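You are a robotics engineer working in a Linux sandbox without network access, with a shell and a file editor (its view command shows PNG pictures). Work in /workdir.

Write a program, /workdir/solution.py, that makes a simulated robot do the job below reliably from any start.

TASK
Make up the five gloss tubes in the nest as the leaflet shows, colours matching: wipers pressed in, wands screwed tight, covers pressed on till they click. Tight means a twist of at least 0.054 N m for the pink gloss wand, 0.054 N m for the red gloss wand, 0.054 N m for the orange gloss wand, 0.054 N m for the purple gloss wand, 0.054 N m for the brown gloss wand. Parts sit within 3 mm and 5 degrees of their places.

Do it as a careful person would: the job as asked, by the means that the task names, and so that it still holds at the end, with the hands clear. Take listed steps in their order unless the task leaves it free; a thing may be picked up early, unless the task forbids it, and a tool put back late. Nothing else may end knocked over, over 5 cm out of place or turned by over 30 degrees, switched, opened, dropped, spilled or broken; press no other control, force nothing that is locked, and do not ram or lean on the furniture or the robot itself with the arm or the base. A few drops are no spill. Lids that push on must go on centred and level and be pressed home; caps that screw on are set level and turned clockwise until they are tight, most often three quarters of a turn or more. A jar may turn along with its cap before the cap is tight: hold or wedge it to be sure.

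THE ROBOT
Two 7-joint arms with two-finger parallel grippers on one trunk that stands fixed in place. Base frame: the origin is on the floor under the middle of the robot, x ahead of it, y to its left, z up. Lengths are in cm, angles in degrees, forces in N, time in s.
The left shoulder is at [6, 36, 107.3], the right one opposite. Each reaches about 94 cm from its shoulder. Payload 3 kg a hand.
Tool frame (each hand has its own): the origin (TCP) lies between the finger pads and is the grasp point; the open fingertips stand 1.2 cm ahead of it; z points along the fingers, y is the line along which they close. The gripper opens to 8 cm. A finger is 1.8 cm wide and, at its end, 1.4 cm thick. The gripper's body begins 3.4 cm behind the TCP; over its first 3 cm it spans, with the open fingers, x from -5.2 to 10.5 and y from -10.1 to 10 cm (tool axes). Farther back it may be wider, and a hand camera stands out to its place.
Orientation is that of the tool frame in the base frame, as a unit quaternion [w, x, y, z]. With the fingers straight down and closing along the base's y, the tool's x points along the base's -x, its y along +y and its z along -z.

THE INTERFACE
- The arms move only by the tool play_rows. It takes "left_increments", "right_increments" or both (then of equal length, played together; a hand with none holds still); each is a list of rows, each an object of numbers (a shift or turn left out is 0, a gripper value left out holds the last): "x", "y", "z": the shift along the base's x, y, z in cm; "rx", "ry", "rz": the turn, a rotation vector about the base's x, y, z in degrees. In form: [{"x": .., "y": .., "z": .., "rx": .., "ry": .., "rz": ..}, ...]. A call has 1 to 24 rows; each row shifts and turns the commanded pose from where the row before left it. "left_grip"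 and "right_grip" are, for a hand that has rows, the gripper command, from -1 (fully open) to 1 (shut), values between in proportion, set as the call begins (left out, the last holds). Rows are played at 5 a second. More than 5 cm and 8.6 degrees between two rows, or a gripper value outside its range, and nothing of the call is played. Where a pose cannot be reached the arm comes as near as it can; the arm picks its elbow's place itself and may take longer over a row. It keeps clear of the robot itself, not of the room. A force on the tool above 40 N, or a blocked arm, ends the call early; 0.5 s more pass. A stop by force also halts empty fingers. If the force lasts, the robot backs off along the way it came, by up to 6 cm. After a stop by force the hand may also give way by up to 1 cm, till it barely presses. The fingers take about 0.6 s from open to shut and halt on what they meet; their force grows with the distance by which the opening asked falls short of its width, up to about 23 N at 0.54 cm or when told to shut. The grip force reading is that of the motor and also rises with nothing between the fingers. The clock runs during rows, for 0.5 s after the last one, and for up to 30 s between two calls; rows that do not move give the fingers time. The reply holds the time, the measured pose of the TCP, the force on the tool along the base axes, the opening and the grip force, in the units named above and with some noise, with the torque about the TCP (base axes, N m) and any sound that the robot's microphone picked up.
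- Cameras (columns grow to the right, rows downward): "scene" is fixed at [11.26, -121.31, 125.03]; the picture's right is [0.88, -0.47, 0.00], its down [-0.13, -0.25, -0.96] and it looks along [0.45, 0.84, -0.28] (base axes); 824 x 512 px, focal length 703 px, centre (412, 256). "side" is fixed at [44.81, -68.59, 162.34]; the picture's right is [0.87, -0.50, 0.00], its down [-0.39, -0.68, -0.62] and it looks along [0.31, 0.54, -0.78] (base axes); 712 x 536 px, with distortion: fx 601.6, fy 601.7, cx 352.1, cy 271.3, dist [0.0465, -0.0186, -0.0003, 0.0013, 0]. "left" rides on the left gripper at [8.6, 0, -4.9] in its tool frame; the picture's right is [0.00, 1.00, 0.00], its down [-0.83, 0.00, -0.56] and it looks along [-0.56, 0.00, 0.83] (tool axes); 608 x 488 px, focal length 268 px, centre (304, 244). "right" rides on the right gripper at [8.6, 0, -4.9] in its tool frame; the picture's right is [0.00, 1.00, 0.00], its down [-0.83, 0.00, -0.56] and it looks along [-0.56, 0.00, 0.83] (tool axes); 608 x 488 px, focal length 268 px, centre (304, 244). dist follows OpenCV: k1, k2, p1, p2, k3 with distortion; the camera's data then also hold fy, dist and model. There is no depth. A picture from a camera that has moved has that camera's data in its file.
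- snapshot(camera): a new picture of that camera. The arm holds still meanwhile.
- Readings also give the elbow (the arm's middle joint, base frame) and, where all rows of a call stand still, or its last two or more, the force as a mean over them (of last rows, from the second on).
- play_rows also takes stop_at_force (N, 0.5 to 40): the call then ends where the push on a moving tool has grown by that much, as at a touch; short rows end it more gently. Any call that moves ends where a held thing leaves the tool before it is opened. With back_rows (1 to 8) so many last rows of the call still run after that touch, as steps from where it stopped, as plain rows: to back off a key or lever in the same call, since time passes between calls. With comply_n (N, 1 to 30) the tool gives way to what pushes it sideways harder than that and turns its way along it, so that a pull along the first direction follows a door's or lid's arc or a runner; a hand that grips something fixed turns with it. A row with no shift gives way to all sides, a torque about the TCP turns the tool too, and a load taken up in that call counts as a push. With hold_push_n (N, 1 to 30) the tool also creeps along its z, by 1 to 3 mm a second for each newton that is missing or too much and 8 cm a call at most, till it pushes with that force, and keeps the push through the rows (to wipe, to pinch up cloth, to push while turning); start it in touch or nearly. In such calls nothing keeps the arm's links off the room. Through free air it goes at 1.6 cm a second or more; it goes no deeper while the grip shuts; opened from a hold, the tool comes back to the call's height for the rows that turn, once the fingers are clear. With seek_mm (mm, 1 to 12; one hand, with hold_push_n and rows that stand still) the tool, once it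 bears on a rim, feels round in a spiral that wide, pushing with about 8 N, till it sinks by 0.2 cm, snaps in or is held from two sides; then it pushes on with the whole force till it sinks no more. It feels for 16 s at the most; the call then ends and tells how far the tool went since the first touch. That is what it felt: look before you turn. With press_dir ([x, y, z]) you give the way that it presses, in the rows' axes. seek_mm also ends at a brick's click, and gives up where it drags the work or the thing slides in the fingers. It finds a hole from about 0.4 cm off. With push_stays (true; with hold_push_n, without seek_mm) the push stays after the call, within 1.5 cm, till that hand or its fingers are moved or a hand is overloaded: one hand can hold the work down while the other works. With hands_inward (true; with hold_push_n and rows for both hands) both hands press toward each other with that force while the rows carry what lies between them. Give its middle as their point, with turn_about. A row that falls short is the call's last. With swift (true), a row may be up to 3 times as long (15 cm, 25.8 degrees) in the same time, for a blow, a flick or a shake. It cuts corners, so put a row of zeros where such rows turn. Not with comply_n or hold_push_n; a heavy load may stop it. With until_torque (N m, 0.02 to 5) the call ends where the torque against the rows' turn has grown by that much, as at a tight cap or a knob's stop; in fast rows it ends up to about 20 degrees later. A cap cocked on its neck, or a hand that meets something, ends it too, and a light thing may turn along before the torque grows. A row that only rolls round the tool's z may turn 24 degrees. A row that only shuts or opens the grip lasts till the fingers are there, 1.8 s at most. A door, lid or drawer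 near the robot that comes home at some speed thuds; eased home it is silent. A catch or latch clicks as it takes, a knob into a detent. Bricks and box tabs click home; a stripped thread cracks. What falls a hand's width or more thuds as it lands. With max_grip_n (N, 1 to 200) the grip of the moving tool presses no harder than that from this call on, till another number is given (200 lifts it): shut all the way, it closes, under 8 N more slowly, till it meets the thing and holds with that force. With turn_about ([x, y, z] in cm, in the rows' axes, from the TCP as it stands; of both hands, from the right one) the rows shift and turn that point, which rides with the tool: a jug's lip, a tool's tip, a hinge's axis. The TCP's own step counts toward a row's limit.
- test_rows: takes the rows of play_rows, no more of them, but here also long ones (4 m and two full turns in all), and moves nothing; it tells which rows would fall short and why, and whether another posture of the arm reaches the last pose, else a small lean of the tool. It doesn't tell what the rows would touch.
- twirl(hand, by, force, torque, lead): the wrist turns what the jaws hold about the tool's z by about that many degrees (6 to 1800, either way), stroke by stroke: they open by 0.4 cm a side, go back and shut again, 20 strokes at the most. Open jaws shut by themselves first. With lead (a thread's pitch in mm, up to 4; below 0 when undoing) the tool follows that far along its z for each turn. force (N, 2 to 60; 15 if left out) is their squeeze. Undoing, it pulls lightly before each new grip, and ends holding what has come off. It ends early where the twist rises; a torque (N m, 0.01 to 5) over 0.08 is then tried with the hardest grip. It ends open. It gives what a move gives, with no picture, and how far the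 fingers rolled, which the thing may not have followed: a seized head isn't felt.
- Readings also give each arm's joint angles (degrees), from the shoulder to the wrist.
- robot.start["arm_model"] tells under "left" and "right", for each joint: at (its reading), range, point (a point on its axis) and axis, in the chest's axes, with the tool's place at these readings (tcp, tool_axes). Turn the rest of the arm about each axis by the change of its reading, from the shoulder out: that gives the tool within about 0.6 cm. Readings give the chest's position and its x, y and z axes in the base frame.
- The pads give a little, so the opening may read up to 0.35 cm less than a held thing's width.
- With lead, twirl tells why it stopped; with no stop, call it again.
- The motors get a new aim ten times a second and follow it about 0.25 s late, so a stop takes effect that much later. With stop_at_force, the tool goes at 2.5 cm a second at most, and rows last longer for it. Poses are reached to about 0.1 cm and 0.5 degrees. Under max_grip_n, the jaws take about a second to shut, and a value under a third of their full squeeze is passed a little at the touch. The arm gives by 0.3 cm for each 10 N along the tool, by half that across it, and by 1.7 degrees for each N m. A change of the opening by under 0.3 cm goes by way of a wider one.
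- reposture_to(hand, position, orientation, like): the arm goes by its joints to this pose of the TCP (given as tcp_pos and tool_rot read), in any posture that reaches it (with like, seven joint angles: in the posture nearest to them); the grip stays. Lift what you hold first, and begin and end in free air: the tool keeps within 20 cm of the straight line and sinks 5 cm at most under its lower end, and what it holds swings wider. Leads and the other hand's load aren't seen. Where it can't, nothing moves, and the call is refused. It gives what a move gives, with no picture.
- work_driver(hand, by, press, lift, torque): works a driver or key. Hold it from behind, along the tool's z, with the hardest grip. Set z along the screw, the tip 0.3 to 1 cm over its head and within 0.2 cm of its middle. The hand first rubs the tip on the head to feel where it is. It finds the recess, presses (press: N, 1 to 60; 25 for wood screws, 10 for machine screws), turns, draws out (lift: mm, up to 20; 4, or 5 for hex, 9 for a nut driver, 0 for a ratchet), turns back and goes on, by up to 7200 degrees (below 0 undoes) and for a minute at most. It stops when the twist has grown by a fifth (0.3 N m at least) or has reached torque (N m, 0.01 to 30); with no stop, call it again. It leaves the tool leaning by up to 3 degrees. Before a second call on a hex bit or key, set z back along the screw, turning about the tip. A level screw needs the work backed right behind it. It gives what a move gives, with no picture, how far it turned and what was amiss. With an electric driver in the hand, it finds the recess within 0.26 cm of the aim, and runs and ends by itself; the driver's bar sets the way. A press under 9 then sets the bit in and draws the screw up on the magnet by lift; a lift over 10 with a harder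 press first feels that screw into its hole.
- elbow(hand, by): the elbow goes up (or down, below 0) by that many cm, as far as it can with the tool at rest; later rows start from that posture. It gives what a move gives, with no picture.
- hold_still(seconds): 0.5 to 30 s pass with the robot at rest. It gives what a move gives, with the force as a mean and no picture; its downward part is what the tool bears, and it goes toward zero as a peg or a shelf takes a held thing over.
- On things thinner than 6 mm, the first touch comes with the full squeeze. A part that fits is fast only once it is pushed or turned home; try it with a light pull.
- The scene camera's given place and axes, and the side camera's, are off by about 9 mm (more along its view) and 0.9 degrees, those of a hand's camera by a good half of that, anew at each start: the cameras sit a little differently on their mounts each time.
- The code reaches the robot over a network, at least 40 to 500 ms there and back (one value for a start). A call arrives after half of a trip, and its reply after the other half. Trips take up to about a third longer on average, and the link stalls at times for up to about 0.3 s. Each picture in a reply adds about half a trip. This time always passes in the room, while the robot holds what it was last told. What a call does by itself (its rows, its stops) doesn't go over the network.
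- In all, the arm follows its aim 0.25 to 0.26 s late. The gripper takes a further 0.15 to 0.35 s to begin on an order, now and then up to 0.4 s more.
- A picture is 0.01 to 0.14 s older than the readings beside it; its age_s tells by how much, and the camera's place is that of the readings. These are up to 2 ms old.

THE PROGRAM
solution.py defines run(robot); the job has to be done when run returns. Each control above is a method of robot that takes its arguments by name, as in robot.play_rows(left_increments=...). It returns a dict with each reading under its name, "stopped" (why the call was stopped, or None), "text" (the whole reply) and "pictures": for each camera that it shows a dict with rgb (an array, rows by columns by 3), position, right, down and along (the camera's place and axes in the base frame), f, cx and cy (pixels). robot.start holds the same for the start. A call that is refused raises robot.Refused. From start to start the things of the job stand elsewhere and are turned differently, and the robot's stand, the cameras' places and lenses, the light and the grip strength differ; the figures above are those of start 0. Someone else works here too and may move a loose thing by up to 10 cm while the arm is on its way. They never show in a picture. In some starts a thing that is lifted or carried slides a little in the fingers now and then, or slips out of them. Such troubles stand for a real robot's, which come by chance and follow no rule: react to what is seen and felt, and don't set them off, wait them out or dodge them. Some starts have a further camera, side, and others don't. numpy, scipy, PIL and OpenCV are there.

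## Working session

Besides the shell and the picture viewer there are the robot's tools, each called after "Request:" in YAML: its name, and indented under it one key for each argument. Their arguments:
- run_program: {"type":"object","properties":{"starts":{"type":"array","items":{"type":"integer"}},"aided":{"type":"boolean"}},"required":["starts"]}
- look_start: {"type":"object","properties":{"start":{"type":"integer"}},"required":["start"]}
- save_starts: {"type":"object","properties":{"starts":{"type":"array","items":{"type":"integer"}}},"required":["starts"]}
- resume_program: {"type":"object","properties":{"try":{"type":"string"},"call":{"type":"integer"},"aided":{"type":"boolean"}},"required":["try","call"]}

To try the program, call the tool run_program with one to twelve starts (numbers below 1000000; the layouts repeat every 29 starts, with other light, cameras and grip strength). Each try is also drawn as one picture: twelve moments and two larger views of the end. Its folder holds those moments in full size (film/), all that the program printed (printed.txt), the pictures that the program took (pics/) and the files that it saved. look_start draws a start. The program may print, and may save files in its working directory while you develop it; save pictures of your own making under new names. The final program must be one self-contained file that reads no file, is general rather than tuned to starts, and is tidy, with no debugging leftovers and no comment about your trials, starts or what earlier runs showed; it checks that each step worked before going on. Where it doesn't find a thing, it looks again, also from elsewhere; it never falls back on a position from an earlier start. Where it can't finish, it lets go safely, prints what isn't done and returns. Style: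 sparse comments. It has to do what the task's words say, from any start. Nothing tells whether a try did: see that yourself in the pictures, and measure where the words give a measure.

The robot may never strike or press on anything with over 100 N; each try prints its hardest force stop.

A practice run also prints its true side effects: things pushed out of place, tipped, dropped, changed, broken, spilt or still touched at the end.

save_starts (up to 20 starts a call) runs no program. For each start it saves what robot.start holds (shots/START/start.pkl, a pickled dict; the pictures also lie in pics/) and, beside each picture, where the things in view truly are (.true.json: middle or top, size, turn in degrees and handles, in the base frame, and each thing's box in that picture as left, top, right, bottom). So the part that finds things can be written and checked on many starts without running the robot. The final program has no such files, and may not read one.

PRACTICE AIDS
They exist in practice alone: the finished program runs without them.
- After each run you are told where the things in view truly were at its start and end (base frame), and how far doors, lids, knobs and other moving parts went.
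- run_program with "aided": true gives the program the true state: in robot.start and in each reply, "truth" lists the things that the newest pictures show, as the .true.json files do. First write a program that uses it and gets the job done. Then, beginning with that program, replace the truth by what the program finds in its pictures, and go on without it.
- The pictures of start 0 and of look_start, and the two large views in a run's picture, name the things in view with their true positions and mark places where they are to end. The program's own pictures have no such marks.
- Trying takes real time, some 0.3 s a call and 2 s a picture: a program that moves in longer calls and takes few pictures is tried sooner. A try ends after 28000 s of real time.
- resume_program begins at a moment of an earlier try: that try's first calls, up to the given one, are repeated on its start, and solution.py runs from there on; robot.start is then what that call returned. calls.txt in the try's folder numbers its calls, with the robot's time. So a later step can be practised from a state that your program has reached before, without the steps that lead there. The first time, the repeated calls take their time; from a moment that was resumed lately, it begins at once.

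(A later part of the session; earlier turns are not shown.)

```bash
cd /workdir && wc -l src/*.py && cat src/10_basics.py src/15_parts.py src/20_arm.py
```

```text
  137 src/10_basics.py
   79 src/15_parts.py
  288 src/20_arm.py
   92 src/30_board.py
  234 src/40_find.py
   78 src/50_plan.py
  170 src/60_cell.py
  292 src/70_job.py
 1370 total
"""Makes up five lip gloss tubes in the nest: tubes, wipers, wands, covers.

Lengths are in cm and angles in degrees. Parts and tools share one kind of pose:
a position, a yaw about the vertical and a lean about the level y axis that results.
"""
import copy
import functools
import itertools
import math
from contextlib import suppress
from dataclasses import dataclass, replace

import cv2
import numpy as np
from scipy import ndimage
from scipy.optimize import least_squares, linear_sum_assignment
from scipy.spatial.transform import Rotation

UP = np.array([0.0, 0.0, 1.0])
FINGERS_DOWN = np.diag([-1.0, 1.0, -1.0])


# ---------------------------------------------------------------- geometry

def wrap(angle, period=360.0):
    return (angle + period / 2) % period - period / 2


def unit(v):
    return v / (np.linalg.norm(v, axis=-1, keepdims=True) + 1e-12)


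def ramp(values, zero, one):
    return np.clip((values - zero) / (one - zero), 0, 1)


def turn_matrix(vector):
    return Rotation.from_rotvec(vector, degrees=True).as_matrix()


def turn_between(first, second):
    return Rotation.from_matrix(second @ first.T).as_rotvec(degrees=True)


class Pose:
    def __init__(self, pos, yaw=0.0, lean=0.0):
        self.pos, self.yaw, self.lean = np.array(pos, float), float(yaw), float(lean)
        cy, sy = math.cos(math.radians(yaw)), math.sin(math.radians(yaw))
        cl, sl = math.cos(math.radians(lean)), math.sin(math.radians(lean))
        self.axes = np.array([[cy * cl, -sy, cy * sl], [sy * cl, cy, sy * sl], [-sl, 0.0, cl]])

    def out(self, points):
        return np.asarray(points, float) @ self.axes.T + self.pos

    def into(self, points):
        return (np.asarray(points, float) - self.pos) @ self.axes

    def shifted(self, by):
        return Pose(self.pos + by, self.yaw, self.lean)

    def raised(self, by):
        return self.shifted(by * UP)

    def at_height(self, z):
        return self.raised(z - self.pos[2])

    def carrying(self, held):
        return Pose(self.out(held.pos), self.yaw, self.lean + held.lean)

    def carrier(self, held):
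        """The tool's pose that puts a thing, held so, at this pose."""
        return Pose(Pose(self.pos, self.yaw, self.lean - held.lean).out(-held.pos), self.yaw, wrap(self.lean - held.lean))

    @property
    def plumb(self):
        return abs(self.axes[2, 2]) > 0.999


class Box:
    def __init__(self, pose, low, high):
        low, high = np.array(low, float), np.array(high, float)
        self.pose = Pose(pose.out((low + high) / 2), pose.yaw, pose.lean)
        self.half = np.abs(high - low) / 2

    def corners(self, grow=0.0):
        signs = np.array(list(itertools.product((-1, 1), repeat=3)))
        return self.pose.out(signs * (self.half + grow))

    def distance(self, points):
        over = np.abs(self.pose.into(points)) - self.half
        return np.linalg.norm(np.maximum(over, 0), axis=-1) + np.minimum(over.max(-1), 0)

    def skin(self, spacing):
        ticks = [np.linspace(-h, h, math.ceil(2 * h / spacing) + 1) for h in self.half]
        grid = np.stack(np.meshgrid(*ticks), -1).reshape(-1, 3)
        return self.pose.out(grid[(np.abs(grid) > self.half - 1e-6).any(1)])

    def hides(self, eye, points):
        start = self.pose.into(eye)
        way = self.pose.into(points) - start + 1e-9
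        first, second = (-self.half - start) / way, (self.half - start) / way
        enter, leave = np.minimum(first, second).max(-1), np.maximum(first, second).min(-1)
        return (enter < leave) & (enter < 0.995) & (leave > 0)


ORIGIN = Pose((0, 0, 0))


# ---------------------------------------------------------------- the workstation
# Board frame: from the middle of the board's top, x toward the leaflet.

BOARD_HEIGHT_GUESS = 76.0
BOARD_TINT = (0.33, 0.41, 0.51)
BOARD = ((-16, -35, -0.9), (16, 35, 0))
BENCH = ((-20.5, -53, -30), (55, 100, -0.9))
NEST = ((-1.5, -13.5, 0), (5.5, 13.5, 3.3))
WAND_RACK = ((-12.8, -23.1, 0), (12.8, -19.9, 6))
TUBE_RACK = ((-12.5, 19.7, 0), (12.5, 23.3, 1.6))
SUPPORTS = (BENCH, BOARD, NEST, WAND_RACK, TUBE_RACK)
BIN = ((28.5, -50, -0.9), (55, -27.5, 17))
PRESS = [((8, 42.5, -0.9), (30, 46.5, 1.5)), ((8.5, 50, -0.9), (40, 100, 14))]
PEGS = [((x - r, y - r, 0), (x + r, y + r, top)) for x in (-10, -5, 0, 5, 10)
        for y, r, top in ((29.5, 0.55, 1.2), (-30, 0.8, 0.3))]
POCKETS = [(2.0, y, 0.8) for y in (10, 5, 0, -5, -10)]
WIPER_PINS = [(x, 29.5, 1.2) for x in (-10, -5, 0, 5, 10)]
NEST_LABELS = [((-1.35, y - 2.1, 3.3), (0.19, y + 2.1, 3.3)) for _, y, _ in POCKETS]
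BOARD_LABELS = [((-15.27, y - 2.76, 0), (-13.75, y + 2.76, 0.1)) for y in (29.5, 21.5, -21.5, -30)]
SEARCH = ((-21, -53, -0.5), (34, 53, 10))


def supports(board):
    return [Box(board, *shape) for shape in SUPPORTS]


def furniture(board):
    leaflet = Box(Pose(board.out((19.3, 0, -0.9)), board.yaw, 30), (0, -17, -3), (15, 26.5, 33))
    return supports(board) + [leaflet, Box(board, *BIN)]


# ---------------------------------------------------------------- the parts
# A part's frame has its origin at the end that goes down, and z along its axis.

def prism(ring, low, high):
    return np.array([(x, y, z) for z in (low, high) for x, y in ring])


def cylinder(radius, low, high):
    return prism([(radius * math.cos(a), radius * math.sin(a)) for a in np.arange(24) * math.pi / 12], low, high)


def square_bar(half, bevel, length):
    inner, signs = half - bevel, list(itertools.product((-1, 1), repeat=2))
    sides = [(sx * x, sy * y) for sx, sy in signs for x, y in ((half, inner), (inner, half))]
    return np.r_[prism(sides, bevel, length - bevel), prism(np.multiply(signs, inner), 0, length)]


@dataclass(eq=False)
class Kind:
    name: str
    solids: list  # convex; the first is its bulk
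    rims: tuple  # radii of the circles on its top
    leans: tuple  # those at which it comes to rest
    width: float
    length: float
    grip: float  # height of the point that is gripped
    pad: float  # how far ahead of the TCP that point lies
    mouth: float  # its origin's height over the pocket's floor as it enters
    seat: float  # when it is let go
    home: float  # and when it is fast
    push: float  # the force, in N, with which it is set in
    squeeze: float = 200

    @property
    def middle(self):
        return self.solids[0].mean(0)


TUBE = Kind("tube", [square_bar(0.99, 0.09, 6.2), cylinder(0.68, 6.2, 7.4)], rims=(0.6,), leans=(0,),
            width=2.0, length=7.4, grip=4.9, pad=0.0, mouth=2.5, seat=0.0, home=0.0, push=7)
WIPER = Kind("wiper", [cylinder(0.47, 0, 1.0), cylinder(0.65, 1.0, 1.15)], rims=(0.66, 0.43), leans=(0, 81, 180),
             width=1.3, length=1.15, grip=1.08, pad=0.8, mouth=7.4, seat=6.75, home=6.4, push=4.5, squeeze=13)
WAND = Kind("wand", [cylinder(0.9, 5.5, 7.6), cylinder(0.26, 2.3, 5.5)], rims=(0.885,), leans=(0, 25, 47, 70, 90, 115, 180),
            width=1.8, length=7.6, grip=6.6, pad=0.3, mouth=7.55, seat=1.3, home=0.7, push=3)
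COVER = Kind("cover", [cylinder(1.08, 0, 3.4)], rims=(1.07,), leans=(0, 90),
             width=2.15, length=3.4, grip=2.1, pad=0.2, mouth=8.3, seat=6.3, home=6.2, push=4)
KINDS = (TUBE, WIPER, WAND, COVER)

# In the order of the nest's labels: hue, its spread, and least saturation in linear light.
COLOURS = {"pink": (-20, 12, 0.36), "red": (0, 7, 0.45), "orange": (16, 9, 0.6),
           "purple": (-98, 25, 0.36), "brown": (14, 11, 0.26)}
GOLD = (33, 11, 0.55)


@dataclass(eq=False)
class Part:
    kind: Kind
    colour: str
    pose: Pose = None  # None while its place is not known
    slot: int = None  # the pocket that it has been set into
    fast: bool = False

    def __str__(self):
        return f"{self.colour} {self.kind.name}"

    @property
    def middle(self):
        return self.pose.out(self.kind.middle)

    def centred(self, middle, yaw, lean):
        return replace(self, pose=Pose(Pose(middle, yaw, lean).out(-self.kind.middle), yaw, lean))

    def turned(self, by):
        return self.centred(self.middle, self.pose.yaw + by, self.pose.lean)

    def boxes(self, grow=0.0):
        return [Box(self.pose, solid.min(0) - grow, solid.max(0) + grow) for solid in self.kind.solids]

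# ---------------------------------------------------------------- pictures

class View:
    """A hand camera's picture; mount is the correction to the camera's stated place."""

    def __init__(self, picture, arm):
        self.arm, self.tool, self.opening = arm, arm.pose, arm.opening
        self.light = (picture["rgb"].astype(np.float32) / 255) ** 2.2
        self.size = np.array(self.light.shape[1::-1])
        self.focal = picture["f"]
        self.centre = np.array([picture["cx"], picture["cy"]]) - 0.5
        self.stated_eye = np.array(picture["position"], float)
        self.stated_axes = np.array([picture[k] for k in ("right", "down", "along")], float).T
        self.masks = {}
        self.set_mount(arm.mount)

    def set_mount(self, mount):
        self.eye = self.stated_eye + self.stated_axes @ mount[:3]
        self.axes = self.stated_axes @ turn_matrix(mount[3:])

    def from_hand(self):
        """The same picture, with the tool's frame as the world."""
        view = copy.copy(self)
        view.eye, view.axes, view.tool = self.tool.into(self.eye), self.tool.axes.T @ self.axes, ORIGIN
        return view

    def project(self, points):
        local = (points - self.eye) @ self.axes
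        return local[..., :2] / np.maximum(local[..., 2:], 0.3) * self.focal + self.centre

    def shows(self, points, blockers=(), margin=3):
        pixels = self.project(points)
        seen = ((pixels > margin) & (pixels < self.size - 1 - margin)).all(-1)
        seen &= (points - self.eye) @ self.axes[:, 2] > 2
        for box in finger_boxes(self.tool, self.opening, 0.12) + list(blockers):
            seen[seen] = ~box.hides(self.eye, points[seen])
        return seen

    def sample(self, pixels, image=None):
        grid = np.atleast_3d(pixels[None] if pixels.ndim == 2 else pixels).astype(np.float32)
        image = self.light if image is None else image
        values = cv2.remap(image, grid, None, cv2.INTER_LINEAR, borderMode=cv2.BORDER_REPLICATE)
        return values[0] if pixels.ndim == 2 else values

    def profiles(self, pixels, normals, reach, image=None):
        """The values along each normal, with their offsets in pixels."""
        offsets = np.arange(-reach - 2, reach + 2.01, 0.25)
        return offsets, self.sample(pixels[:, None] + offsets[:, None] * normals[:, None], image)

    def hsv(self):
        balanced = cv2.GaussianBlur(self.light, (3, 3), 0.6) / self.arm.white + 0.004
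        return cv2.cvtColor(balanced.astype(np.float32), cv2.COLOR_RGB2HSV)

    def hsv_at(self, points):
        columns, rows = np.clip(np.round(self.project(points)), 0, self.size - 1).astype(int).T
        return self.hsv[rows, columns].T

    def mask(self, colour):
        """How much each pixel looks like the colour, from 0 to 1."""
        if colour not in self.masks:
            hue, saturation, _ = cv2.split(self.hsv)
            middle, spread, least = GOLD if colour == "gold" else COLOURS[colour]
            self.masks[colour] = ramp(np.abs(wrap(hue - middle)) / spread, 1.3, 0.8) * ramp(saturation - least, -0.1, 0.1)
        return self.masks[colour]

    def whiteness(self):
        return np.log(self.hsv[..., 2] * (1 - self.hsv[..., 1]) + 0.05)

    def silhouette(self, part):
        """An image that falls by 1 or more across the part's outline."""
        if str(part) not in self.masks:
            image = 3 * self.whiteness if part.kind is WIPER else self.mask(part.colour)
            if part.kind is COVER:
                image = cv2.morphologyEx(np.maximum(image, self.mask("gold")), cv2.MORPH_CLOSE, np.ones((3, 3)))
            self.masks[str(part)] = image
        return self.masks[str(part)]


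def slope(profiles):
    return ndimage.gaussian_filter1d(profiles, 2.4, axis=1, order=1, mode="nearest") * 4


def peaks(offsets, strength, preference=1.0):
    """Offset and height of the best local maximum in each row."""
    crest = np.zeros(strength.shape, bool)
    crest[:, 8:-8] = ((strength >= np.roll(strength, 1, 1)) & (strength > np.roll(strength, -1, 1)))[:, 8:-8]
    rows = np.arange(len(strength))
    best = np.clip(np.argmax(strength * crest * preference, 1), 1, len(offsets) - 2)
    before, at, after = (strength[rows, best + k] for k in (-1, 0, 1))
    fine = np.clip((before - after) / (2 * (before - 2 * at + after) - 1e-12), -1, 1)
    return offsets[best] + 0.25 * fine, at * crest[rows, best], best


# ---------------------------------------------------------------- the arms
# A tool's pose has z from the fingertips to the wrist and the camera on its -x side.

HAND = [((-2.0, -10.2, 3.4), (2.0, 10.2, 11)), ((-3.3, -4, 7), (3.3, 4, 11)), ((2, -1.6, 4.5), (5.3, 1.6, 8.5)),
        ((-10.5, -1.6, 4.4), (-6.5, 1.6, 8.2)), ((-6.5, -1, 6), (-2, 1, 9))]
CAMERA = (-8.6, 0, 4.9)
WRIST = ((-6, -9, 11), (6, 9, 27))
STILL = [np.zeros(6)]
JAW_GAP = 0.9
THREAD_LEAD_MM = 2.8


class Setback(Exception):
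    """A step did not work; it may be tried again."""


def finger_boxes(tool, opening, grow=0.0):
    boxes = []
    for side in (-1, 1):
        for half, inner, outer, low, high in ((0.9, 0.0, 1.45, -1.2, 1.2), (1.05, 0.6, 2.6, 1.2, 3.8)):
            boxes.append(Box(tool, (-half - grow, side * (opening / 2 + inner - grow), low - grow),
                             (half + grow, side * (opening / 2 + outer + grow), high + grow)))
    return boxes


@functools.lru_cache(maxsize=None)
def hand_skin(opening):
    """Points on the hand in its own frame, and the room to leave around each."""
    groups = [(box.skin(0.5), 0.1) for box in finger_boxes(ORIGIN, opening)]
    groups += [(Box(ORIGIN, *shape).skin(1.1), 0.6) for shape in HAND] + [(Box(ORIGIN, *WRIST).skin(3), 1.5)]
    return np.concatenate([skin for skin, _ in groups]), np.concatenate([[room] * len(skin) for skin, room in groups])


def crowding(tool, opening, obstacles):
    """Zero for a hand in the open, infinite for one that would touch."""
    skin, room = hand_skin(opening)
    points, total = tool.out(skin), 0.0
    for box in obstacles:
        near = np.flatnonzero(np.abs(points[:, 2] - box.pose.pos[2]) < np.abs(box.pose.axes[2]) @ box.half + 2.7)
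        if len(near) and box.distance(tool.pos) < 32:
            gap = (box.distance(points[near]) - room[near]).min()
            if gap < 0:
                return math.inf
            total += max(0.0, 1.2 - gap) ** 2
    return total


class Arm:
    def __init__(self, robot, name, readings):
        self.robot, self.name, self.readings = robot, name, readings
        self.side = 1 if name == "left" else -1
        self.shoulder = np.add(readings["chest position"], readings["arm_model"][name]["point"][0])
        self.rest = Pose(self.shoulder + (32, 14 * self.side, 3), -20 * self.side)
        self.posture = list(readings[name + "_joint angles"])
        self.mount, self.white = np.zeros(6), np.ones(3)
        self.load = self.held = None
        self.heard, self.barred = "", []
        self.aim, self.aim_axes, self.samples = self.pose.pos, self.axes, 1

    def call(self, control, **arguments):
        try:
            reply = getattr(self.robot, control)(**arguments)
        except self.robot.Refused as refusal:
            raise Setback(f"{control} was refused: {refusal}") from refusal
        self.readings.update(reply)
        self.heard += " ".join(line for line in reply["text"].splitlines() if line.startswith("heard"))
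        return reply

    @property
    def opening(self):
        return self.readings[self.name + "_opening"]

    @property
    def axes(self):
        w, x, y, z = self.readings[self.name + "_tool_rot"]
        return Rotation.from_quat([x, y, z, w]).as_matrix() @ FINGERS_DOWN

    @property
    def pose(self):
        axes = self.axes
        return Pose(self.readings[self.name + "_tcp_pos"], math.degrees(math.atan2(-axes[0, 1], axes[1, 1])),
                    math.degrees(math.atan2(-axes[2, 0], axes[2, 2])))

    def easy_yaw(self, pose):
        """The yaw that would put the last joint in the middle of its range."""
        dx, dy, _ = pose.out(10 * UP) - self.shoulder
        return math.degrees(math.atan2(dy, dx)) - 45 * self.side

    def strain(self, pose):
        """Zero for an easy pose, infinite for one out of reach."""
        flange, axis = pose.out(20.7 * UP) - self.shoulder, pose.axes[:, 2]
        stretch = np.linalg.norm(flange - 8.8 * unit(flange - axis * (flange @ axis)))
        twist = abs(wrap(pose.yaw - self.easy_yaw(pose)))
        beside_other_arm = np.linalg.norm(flange[:2] + (0, 2 * self.shoulder[1])) < 19
        if not 24 < stretch < 70.6 or twist > 152 or beside_other_arm:
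            return math.inf
        return float(2 * ramp(stretch, 65, 70.6) ** 2 + ramp(stretch, 34, 24) + twist / 500 + ramp(twist, 115, 152)
                     + 2 * ramp(-unit(flange) @ axis, 0.8, 1.0))

    def is_barred(self, pose):
        """Whether the pose is like one that has proved out of reach."""
        return any(np.linalg.norm(pose.out(10 * UP) - bad.out(10 * UP)) < 1.5 and abs(wrap(pose.yaw - bad.yaw)) < 40
                   for bad in self.barred)

    def between(self, start, goal, step=4.0, turn=8.0):
        """Poses up to the goal, turning the way round that the wrist can follow."""
        first, last = (np.r_[pose.pos, self.easy_yaw(pose) + wrap(pose.yaw - self.easy_yaw(pose)), pose.lean]
                       for pose in (start, goal))
        way = last - first
        count = max(1, math.ceil(np.linalg.norm(way[:3]) / step), math.ceil(np.linalg.norm(way[3:]) / turn))
        return [Pose(values[:3], *values[3:]) for values in np.linspace(first, last, count + 1)[1:]]

    def rows_through(self, poses, step=4.0, turn=8.0):
        rows, pos, axes = [], self.aim, self.aim_axes
        for start, goal in zip([self.pose, *poses], poses):
            for pose in self.between(start, goal, step, turn):
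                swing = turn_between(axes, pose.axes)
                swing *= min(1.0, 1.06 * turn / (np.linalg.norm(swing) + 1e-9))
                rows.append(np.r_[pose.pos - pos, swing])
                pos, axes = pose.pos, turn_matrix(swing) @ axes
        return rows

    def increments(self, rows):
        return {self.name + "_increments": [dict(zip(("x", "y", "z", "rx", "ry", "rz"), row.tolist())) for row in rows]}

    def track(self, rows=None):
        """Estimates the commanded pose, about which the measured one scatters; without rows, from scratch."""
        for row in rows or []:
            self.aim, self.aim_axes = self.aim + row[:3], turn_matrix(row[3:]) @ self.aim_axes
        miss, swing = self.pose.pos - self.aim, turn_between(self.aim_axes, self.axes)
        if rows is None or np.linalg.norm(miss) > 0.45 or np.linalg.norm(swing) > 2:
            self.samples = 0
        if not self.samples or np.any(rows):
            self.samples = min(self.samples + 1, 5)
            self.aim, self.aim_axes = self.aim + miss / self.samples, turn_matrix(swing / self.samples) @ self.aim_axes

    def can_follow(self, poses):
        for scale in itertools.count(1):
            rows = self.rows_through(poses, 4.0 * scale, 8.0 * scale)
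            if len(rows) <= 24:
                return "fall short" not in self.call("test_rows", **self.increments(rows))["text"]

    def play(self, rows, width=None, **options):
        """Plays the rows; tells whether they ran to their end."""
        if width is not None:
            options[self.name + "_grip"] = float(1 - width / 4)
        for first in range(0, len(rows), 24):
            batch = rows[first:first + 24]
            stopped = self.call("play_rows", **self.increments(batch), **options)["stopped"]
            self.track(None if stopped else batch)
            if self.load and self.opening < self.load.kind.width - 0.6:
                self.load.pose, self.load = None, None
                raise Setback("it slipped out of the fingers")
            if stopped:
                return False
        return True

    def move(self, *poses, step=4.0, **options):
        if not self.play(self.rows_through(poses, step) + STILL * 2, **options):
            raise Setback(f"the {self.name} arm was stopped: {self.readings['stopped']}")
        if np.linalg.norm(self.pose.pos - poses[-1].pos) > 1.0:
            raise Setback(f"the {self.name} arm fell short")

    def feel(self, goal, force, step):
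        """Goes toward the goal until a touch; tells whether there was one."""
        return not self.play(self.rows_through([goal], step) + STILL, stop_at_force=force)

    def twirl(self, by):
        self.call("twirl", hand=self.name, by=by, force=15, torque=0.08, lead=math.copysign(THREAD_LEAD_MM, by))
        self.track()

    def twist(self):
        """The torque about the vertical, as a mean."""
        readings = [self.call("hold_still", seconds=0.5)[self.name + "_torque"][2] for _ in range(3)]
        return float(np.mean(readings))

    def reposture(self):
        x, y, z, w = Rotation.from_matrix(self.rest.axes @ FINGERS_DOWN).as_quat().tolist()
        with suppress(Setback):
            self.call("reposture_to", hand=self.name, position=self.rest.pos.tolist(), orientation=[w, x, y, z], like=self.posture)
            self.track()

    def jaws(self, width, force=200):
        self.play(STILL * 6, width, max_grip_n=force)

    def grasp(self, force):
        """Shuts softly, so that thin rims do not bite into the pads, and then squeezes."""
        self.jaws(0, 7)
        self.jaws(None, force)

    def look(self):
        return View(self.call("snapshot", camera=self.name)["pictures"][self.name], self)
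```

```bash
cd /workdir && cat src/30_board.py src/40_find.py
```

```text
# ---------------------------------------------------------------- finding the board

def guess_board(views):
    """Matches the dark board's outline on the light bench in a top-down mosaic."""
    cell = 0.5
    xs, ys = np.arange(5, 125, cell), np.arange(-85, 85, cell)
    ground = np.stack(np.broadcast_arrays(xs[:, None], ys[None, :], BOARD_HEIGHT_GUESS), -1)
    mosaic, count = np.zeros(ground.shape[:2], np.float32), np.zeros(ground.shape[:2], np.float32)
    for view in views:
        grey = (view.light.mean(2) ** (1 / 2.2) * 255).astype(np.uint8)
        bright = cv2.threshold(grey, 0, 2, cv2.THRESH_OTSU)[1].astype(np.float32) - 1
        seen = view.shows(ground)
        mosaic += view.sample(view.project(ground), bright) * seen
        count += seen
    mosaic /= np.maximum(count, 1)
    ticks = np.arange(-42, 42.1, cell)
    patch = np.stack(np.broadcast_arrays(ticks[:, None], ticks[None, :], 0.0), -1)
    best_score, best = 0.45, None
    for yaw in range(-44, 45, 2):
        outside = (np.abs(Pose((0, 0, 0), yaw).into(patch)[..., :2]) - BOARD[1][:2]).max(-1)
        stencil = (np.sign(outside) * (np.abs(outside) < 3.2)).astype(np.float32)
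        _, score, _, (j, i) = cv2.minMaxLoc(cv2.matchTemplate(mosaic, stencil / np.abs(stencil).sum(), cv2.TM_CCORR))
        if score > best_score:
            best_score, best = score, Pose((xs[i] + 42, ys[j] + 42, BOARD_HEIGHT_GUESS), yaw)
    return best


def board_edges():
    """Rows of: point, outward direction, sign of the step in brightness, whether it is a raised rim."""
    rows = []
    shapes = [(BOARD, 1.5, 1, True), (NEST, 0.8, -1, True)]
    shapes += [(label, 0.6, -1, False) for label in BOARD_LABELS]
    shapes += [(label, 0.6, 1, False) for label in NEST_LABELS]
    for (low, high), spacing, sign, rim in shapes:
        for axis, end in itertools.product((0, 1), (-1, 1)):
            if (low, high) in NEST_LABELS and (axis, end) == (0, -1):
                continue
            for along in np.arange(low[1 - axis] + 0.4, high[1 - axis] - 0.39, spacing):
                point, outward = np.array(high, float), np.zeros(3)
                point[axis], point[1 - axis], outward[axis] = (high if end > 0 else low)[axis], along, end
                rows.append(np.r_[point - (0.04 + 0.05 * rim) * UP, outward, sign, rim])
    return np.array(rows)


def measure_board_edges(view, board, edges, reach_cm):
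    points, outward = board.out(edges[:, :3]), edges[:, 3:6] @ board.axes.T
    away = (unit(points - view.eye) * outward).sum(1)
    distance = np.linalg.norm(points - view.eye, axis=1)
    usable = view.shows(points, [Box(board, *NEST), Box(board, *WAND_RACK)], 8) & (distance < 50)
    usable &= (edges[:, 7] == 0) | (away > 0.0)
    if reach_cm > 0.3:
        usable &= edges[:, 7] == 1
    if usable.sum() < 5:
        return np.zeros((0, 3)), np.zeros((0, 2)), np.zeros((0, 2))
    edges, points, outward = edges[usable], points[usable], outward[usable]
    pixels = view.project(points)
    along = unit(view.project(points + 0.01 * np.cross(UP, outward)) - pixels)
    across = view.project(points + 0.01 * outward) - pixels
    normals = unit(across - along * (across * along).sum(1, keepdims=True))
    reach = np.maximum(reach_cm * view.focal / distance[usable], 1.5)
    offsets, colours = view.profiles(pixels, normals, math.ceil(reach.max()))
    grey = colours[..., 1]
    found, strength, index = peaks(offsets, slope(grey) * edges[:, 6:7], np.abs(offsets) <= reach[:, None])
    clear = strength > 0.12 * grey[np.arange(len(grey)), index]
    return edges[clear, :3], (pixels + found[:, None] * normals)[clear], normals[clear]


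def calibrate(views, board, reaches):
    """Fits the board's pose and the cameras' mounts to the board's edges; gives the pose and the misfit."""
    arms = list(dict.fromkeys(view.arm for view in views))
    edges = board_edges()

    def apply(values):
        for k, arm in enumerate(arms):
            arm.mount = values[4 + 6 * k:10 + 6 * k].copy()
        for view in views:
            view.set_mount(view.arm.mount)
        return Pose(values[:3], values[3])

    def misfit(values, measured):
        pose = apply(values)
        errors = [((view.project(pose.out(points)) - pixels) * normals).sum(1)
                  for view, (points, pixels, normals) in zip(views, measured)]
        return np.concatenate(errors + [0.5 * values[4:]])

    for reach in reaches:
        measured = [measure_board_edges(view, board, edges, reach) for view in views]
        start = np.concatenate([board.pos, [board.yaw]] + [arm.mount for arm in arms])
        fit = least_squares(misfit, start, args=(measured,), loss="cauchy", f_scale=2.5 * reach, max_nfev=12)
        board = apply(fit.x)
    return board, float(np.median(np.abs(fit.fun)))


# ---------------------------------------------------------------- finding the parts

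def balance_white(views, board):
    spots = board.out([(x, y, 0.01) for x in (-12, -8, 9, 13) for y in range(-34, 35, 2)])
    for arm in {view.arm for view in views}:
        colours = [view.sample(view.project(spots))[view.shows(spots)] for view in views if view.arm is arm]
        arm.white = np.median(np.concatenate(colours), 0) / BOARD_TINT


def outline(view, kind, pose, blockers):
    """The visible outline: points in the part's frame, their pixels and outward normals."""
    hulls, pieces = [], []
    for solid in kind.solids:
        pixels = view.project(pose.out(solid))
        order = cv2.convexHull(pixels.astype(np.float32), returnPoints=False)[:, 0]
        sides = np.roll(pixels[order], -1, 0) - pixels[order]
        hulls.append((solid[order], pixels[order], sides, unit(sides[:, ::-1] * (1, -1))))
    for corners, pixels, sides, normals in hulls:
        run = np.r_[0, np.cumsum(np.linalg.norm(sides, axis=1))]
        spacing = max(2.0, run[-1] / 120)
        share, index = np.modf(np.interp(np.arange(spacing / 2, run[-1], spacing), run, np.arange(len(run))))
        share, index = share[:, None], index.astype(int)
        piece = np.c_[corners[index] * (1 - share) + np.roll(corners, -1, 0)[index] * share,
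                      pixels[index] + sides[index] * share, normals[index]]
        for _, others, _, facing in hulls:
            if others is not pixels:
                piece = piece[(((piece[:, 3:5] + piece[:, 5:])[:, None] - others) * facing).sum(2).max(1) > 0]
        pieces.append(piece)
    rows = np.concatenate(pieces)
    points = pose.out(rows[:, :3])
    rows = rows[view.shows(points + 0.3 * unit(view.eye - points), blockers)]
    return rows[:, :3], rows[:, 3:5], rows[:, 5:]


def best_views(views, point, blockers, count=8):
    around = point + 0.9 * np.r_[np.eye(3), -np.eye(3)]
    views = [view for view in views if view.shows(around, blockers).sum() >= 3]
    return sorted(views, key=lambda view: np.linalg.norm(view.eye - point))[:count]


def agreement(part, views, blockers, slack=0.15):
    """The share of the outline that shows as an edge, with the part's colour on its inside only."""
    steps = [np.zeros(4)]
    for view in views:
        _, pixels, normals = outline(view, part.kind, part.pose, blockers)
        if len(pixels):
            reach = normals * max(1.5, slack * view.focal / np.linalg.norm(view.eye - part.middle))
            inner, outer = view.sample(pixels - reach), view.sample(pixels + reach)
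            edge = ramp(np.linalg.norm(inner - outer, axis=1) / np.linalg.norm(inner + outer + 0.01, axis=1), 0.07, 0.2)
            inner, outer = (view.sample(pixels + side * reach, view.silhouette(part)) for side in (-1, 1))
            if part.kind is WIPER:
                steps.append(np.tanh(np.maximum(inner - outer, 0)))
            else:
                steps.append(np.maximum(inner, edge * min(0.7, 3 * inner.mean())) - outer)
    return float(np.concatenate(steps).mean())


def right_shade(part, views):
    """Orange and brown have nearly one hue and differ in strength."""
    points = np.concatenate([part.middle + (part.pose.out(part.kind.solids[0]) - part.middle) * k for k in (0.2, 0.5, 0.8)])
    chroma = np.percentile([view.hsv_at(points)[1:].prod(0) for view in views], 75)
    return {"orange": chroma > 0.58, "brown": chroma < 0.68}.get(part.colour, True)


def measure_outline(view, part, blockers, reach_cm):
    points, pixels, normals = outline(view, part.kind, part.pose, blockers)
    if not len(points):
        return points, pixels, normals
    reach = math.ceil(max(1.5, reach_cm * view.focal / np.linalg.norm(view.eye - part.middle)))
    offsets, colours = view.profiles(pixels, normals, reach)
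    mask = view.profiles(pixels, normals, reach, view.silhouette(part))[1]
    step = np.clip(np.roll(mask, 8, 1) - np.roll(mask, -8, 1), 0, 1)
    strength = np.linalg.norm(slope(colours), axis=2)
    found, height, index = peaks(offsets, strength, step ** 2 / (1 + (offsets / reach) ** 2))
    rows = np.arange(len(step))
    clear = (height > 0.08 * np.linalg.norm(colours[rows, index], axis=1)) & (step[rows, index] > 0.4)
    return points[clear], (pixels + found[:, None] * normals)[clear], normals[clear]


def measure_rims(view, part, blockers, reach_cm):
    points = np.concatenate([cylinder(radius, part.kind.length, 0)[:24] for radius in part.kind.rims])
    places = part.pose.out(points)
    points = points[view.shows(places, blockers) & (unit(view.eye - places) @ part.pose.axes[:, 2] > 0.4)]
    if not len(points):
        return points, points[:, :2], points[:, :2]
    pixels = view.project(part.pose.out(points))
    normals = unit(view.project(part.pose.out(points + 0.01 * np.cross(UP, points))) - pixels)[:, ::-1] * (1, -1)
    reach = math.ceil(max(1.0, reach_cm * view.focal / np.linalg.norm(view.eye - part.middle)))
    offsets, colours = view.profiles(pixels, normals, reach)
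    found, height, index = peaks(offsets, np.linalg.norm(slope(colours), axis=2), 1 / (1 + 4 * (offsets / reach) ** 2))
    clear = height > 0.1 * np.linalg.norm(colours[np.arange(len(colours)), index], axis=1)
    return points[clear], (pixels + found[:, None] * normals)[clear], normals[clear]


def fit_part(part, views, blockers, freedom, reaches):
    """The part, moved onto its outlines; freedom's rows are likely changes of x, y, z, yaw and lean."""
    start, amounts = np.r_[part.middle, part.pose.yaw, part.pose.lean], np.zeros(len(freedom))

    def moved(amounts):
        values = start + amounts @ freedom
        return part.centred(values[:3], *values[3:])

    def misfit(amounts, measured):
        pose = moved(amounts).pose
        return np.concatenate([((view.project(pose.out(points)) - pixels) * normals).sum(1)
                               for view, points, pixels, normals in measured] + [[0.0]])

    for reach in reaches:
        measures = (measure_outline, measure_rims) if reach < 0.15 else (measure_outline,)
        measured = [(view, *measure(view, moved(amounts), blockers, reach)) for view in views for measure in measures]
        for _ in range(4):
            errors = misfit(amounts, measured)
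            slopes = np.array([misfit(amounts + 0.01 * row, measured) - errors for row in np.eye(len(freedom))]) / 0.01
            weighted = slopes / (1 + (errors / (0.4 + 4 * reach)) ** 2)
            amounts = amounts - np.linalg.solve(weighted @ slopes.T + 4 * np.eye(len(freedom)), weighted @ errors + 4 * amounts)
    return moved(amounts)


def freedom_of(part):
    if part.pose.plumb:
        return np.diag([1.0, 1.0, 0.02, 20.0 * (part.kind is TUBE), 0.0])[:4]
    return np.diag([1.0, 1.0, 0.03, 20.0, 1.0] if part.kind is WIPER else [1.0, 1.0, 0.5, 20.0, 10.0])


def pose_in_hand(part, held, views):
    """Where the part now is in the fingers; the given pose, unless it has clearly slid."""
    down, grip = -views[-1].tool.axes[2], part.kind.grip * UP
    views, expected = [view.from_hand() for view in views], replace(part, pose=held)

    def slid(by, turn):
        return replace(part, pose=Pose(Pose(held.out(grip) + by, 0, held.lean + turn).out(-grip), 0, held.lean + turn))

    across = (0.04 + 0.3 * abs(down[0])) * np.cross(down, (0, 1, 0))
    freedom = np.array([np.r_[slid(by, turn).middle - expected.middle, 0, turn]
                        for by, turn in ((0.5 * down, 0), (across, 0), ((0, 0.05, 0), 0), (0, 4))])
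    guesses = [slid(by * down, turn) for by in np.arange(-0.3, 1.6, 0.3) for turn in (0, -6, 6, -14, 14, -25, 25)]
    guesses.sort(key=lambda guess: -agreement(guess, views, (), 0.15))
    fits = [fit_part(guess, views, (), freedom, (0.2, 0.15, 0.08, 0.05)) for guess in [expected] + guesses[:2]]
    best = max(fits, key=lambda fit: agreement(fit, views, (), 0.06))
    clearly = agreement(best, views, (), 0.12) > agreement(expected, views, (), 0.12) + 0.12
    return best.pose if clearly and np.linalg.norm(best.pose.pos - held.pos) > 0.3 else held


def band_end_down(part, views, blockers):
    """The cover, turned end for end if its gold band is at the other end."""
    ring = cylinder(part.kind.width / 2, 0.27, part.kind.length - 0.27)
    points, facing = part.pose.out(ring), unit(ring * (1, 1, 0)) @ part.pose.axes.T
    leads = [np.zeros(2)]
    for view in views:
        seen = view.shows(points, blockers) & ((unit(view.eye - points) * facing).sum(1) > 0.35)
        golden = np.clip(wrap(view.hsv_at(points)[0] - COLOURS[part.colour][0]), 0, 20).reshape(2, -1)
        leads.append((golden[0] - golden[1])[seen.reshape(2, -1).all(0)])
    if np.concatenate(leads).mean() > (-4 if part.pose.lean == 0 else 0):
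        return part
    return replace(part, pose=Pose(part.pose.out(part.kind.length * UP), part.pose.yaw + 180, 180 - part.pose.lean))


def coloured_lumps(views, colour, board, known):
    """Lumps of space that have the colour in nearly every view, without the known boxes."""
    cell, blockers = 0.5, furniture(board)
    grid = np.stack(np.meshgrid(*(np.arange(a, b, cell) for a, b in zip(*SEARCH)), indexing="ij"), -1)
    points = board.out(grid.reshape(len(grid), -1, 3)).astype(np.float32)
    hits = sum(cv2.remap(view.mask(colour), view.project(points).astype(np.float32), None, cv2.INTER_NEAREST) for view in views)
    index = np.flatnonzero(hits > 1.9)
    points = points.reshape(-1, 3)[index]
    yes, votes = np.zeros(len(points)), np.zeros(len(points))
    for view in views:
        seen = np.flatnonzero(view.shows(points, blockers))
        columns, rows = np.round(view.project(points[seen])).astype(int).T
        mine = view.mask(colour)[rows, columns]
        others = np.max([view.mask(other)[rows, columns] for other in COLOURS if other != colour], 0)
        yes[seen] += mine
        votes[seen] += mine + (1 - mine) * (1 - 0.8 * others)
    solid = (yes > 1.9) & (yes > 0.66 * votes)
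    for box in blockers + known:
        solid[solid] = box.distance(points[solid]) > 0.3
    volume = np.zeros(grid.shape[:3], bool)
    volume.flat[index[solid]] = True
    labels, count = ndimage.label(volume)
    lumps = [points[labels.flat[index] == k + 1] for k in range(count)]
    return sorted((lump for lump in lumps if len(lump) * cell ** 3 > 1.5), key=len, reverse=True)[:8]


def white_specks(views, board, known):
    """Small bright spots just above the ground, without the known boxes; each as a lump of one point."""
    grid = np.stack(np.meshgrid(*(np.arange(a, b, 0.2) for a, b in np.transpose(SEARCH)[:2]), 0.0, indexing="ij"), -1)[:, :, 0]
    for low, high in SUPPORTS:
        grid[((grid > low) & (grid < high))[..., :2].all(-1), 2] = high[2] + 1.0
    points, total, count = board.out(grid), 0.0, 1.0
    for view in views:
        _, saturation, value = cv2.split(view.sample(view.project(points), view.hsv))
        bright = ramp(ndimage.white_tophat(np.log(value), 9), 0.05, 0.4) * ramp(saturation, 0.4, 0.25)
        seen = view.shows(points, furniture(board)) & (np.linalg.norm(points - view.eye, axis=-1) < 45)
        total, count = total + seen * ndimage.gaussian_filter(bright, 1.8), count + seen
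    spots = np.minimum(*(ndimage.white_tophat(total / count, bar) for bar in ((1, 11), (11, 1))))
    tops = (spots == ndimage.maximum_filter(spots, 7)) & (spots > 0.12)
    found = points[tops][np.argsort(-spots[tops])]
    return [point[None] for point in found if all(box.distance(point) > 0.3 for box in known)][:8]


def poses_for(kind, lump, ground):
    """The ways a part of this kind could stand, lie or lean in the lump."""
    middle = lump.mean(0)
    turns = [(yaw, lean) for lean in kind.leans for yaw in (range(0, 360, 20) if 0 < lean < 180 else (0,))]
    if kind is TUBE:
        axis = np.linalg.eigh(np.cov(lump.T))[1][:, 2]
        turns += [(30, 0), (60, 0)]
        turns += [(math.degrees(math.atan2(y, x)), math.degrees(math.acos(z))) for x, y, z in (axis, -axis) if abs(z) < 0.98]
    body = np.concatenate(kind.solids if kind is WIPER else kind.solids[:1])
    poses = []
    for yaw, lean in turns:
        pose = Pose(Pose(middle, yaw, lean).out(-body.mean(0)), yaw, lean)
        sunk = ground(middle) - pose.out(body)[:, 2].min()
        poses.append(pose.raised(sunk) if abs(sunk) < 1.2 else pose)
    return poses


def explain(part, lump, views, blockers, ground):
    """The part's best fit to the lump, and how well it agrees with the pictures."""
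    views = best_views(views, lump.mean(0), blockers)
    if not views:
        return 0.0, part
    guesses = [replace(part, pose=pose) for pose in poses_for(part.kind, lump, ground)]
    slack = min(0.45, part.kind.length / 6)
    guesses.sort(key=lambda guess: -agreement(guess, views[:4], blockers, slack))
    best_by_lean = [next(guess for guess in guesses if guess.pose.lean == lean) for lean in part.kind.leans]
    fits = [fit_part(guess, views, blockers, freedom_of(guess), (max(0.3, 1.6 * slack), 0.8 * slack, 0.15, 0.08))
            for guess in dict.fromkeys(guesses[:3] + best_by_lean)]
    score, best = max(((agreement(fit, views, blockers) + 0.04 * (fit.pose.lean == 0), fit) for fit in fits), key=lambda pair: pair[0])
    if not right_shade(best, views) or any(box.distance(best.middle) < 0.3 for box in blockers):
        return 0.0, best
    return score, band_end_down(best, views, blockers) if part.kind is COVER else best
```

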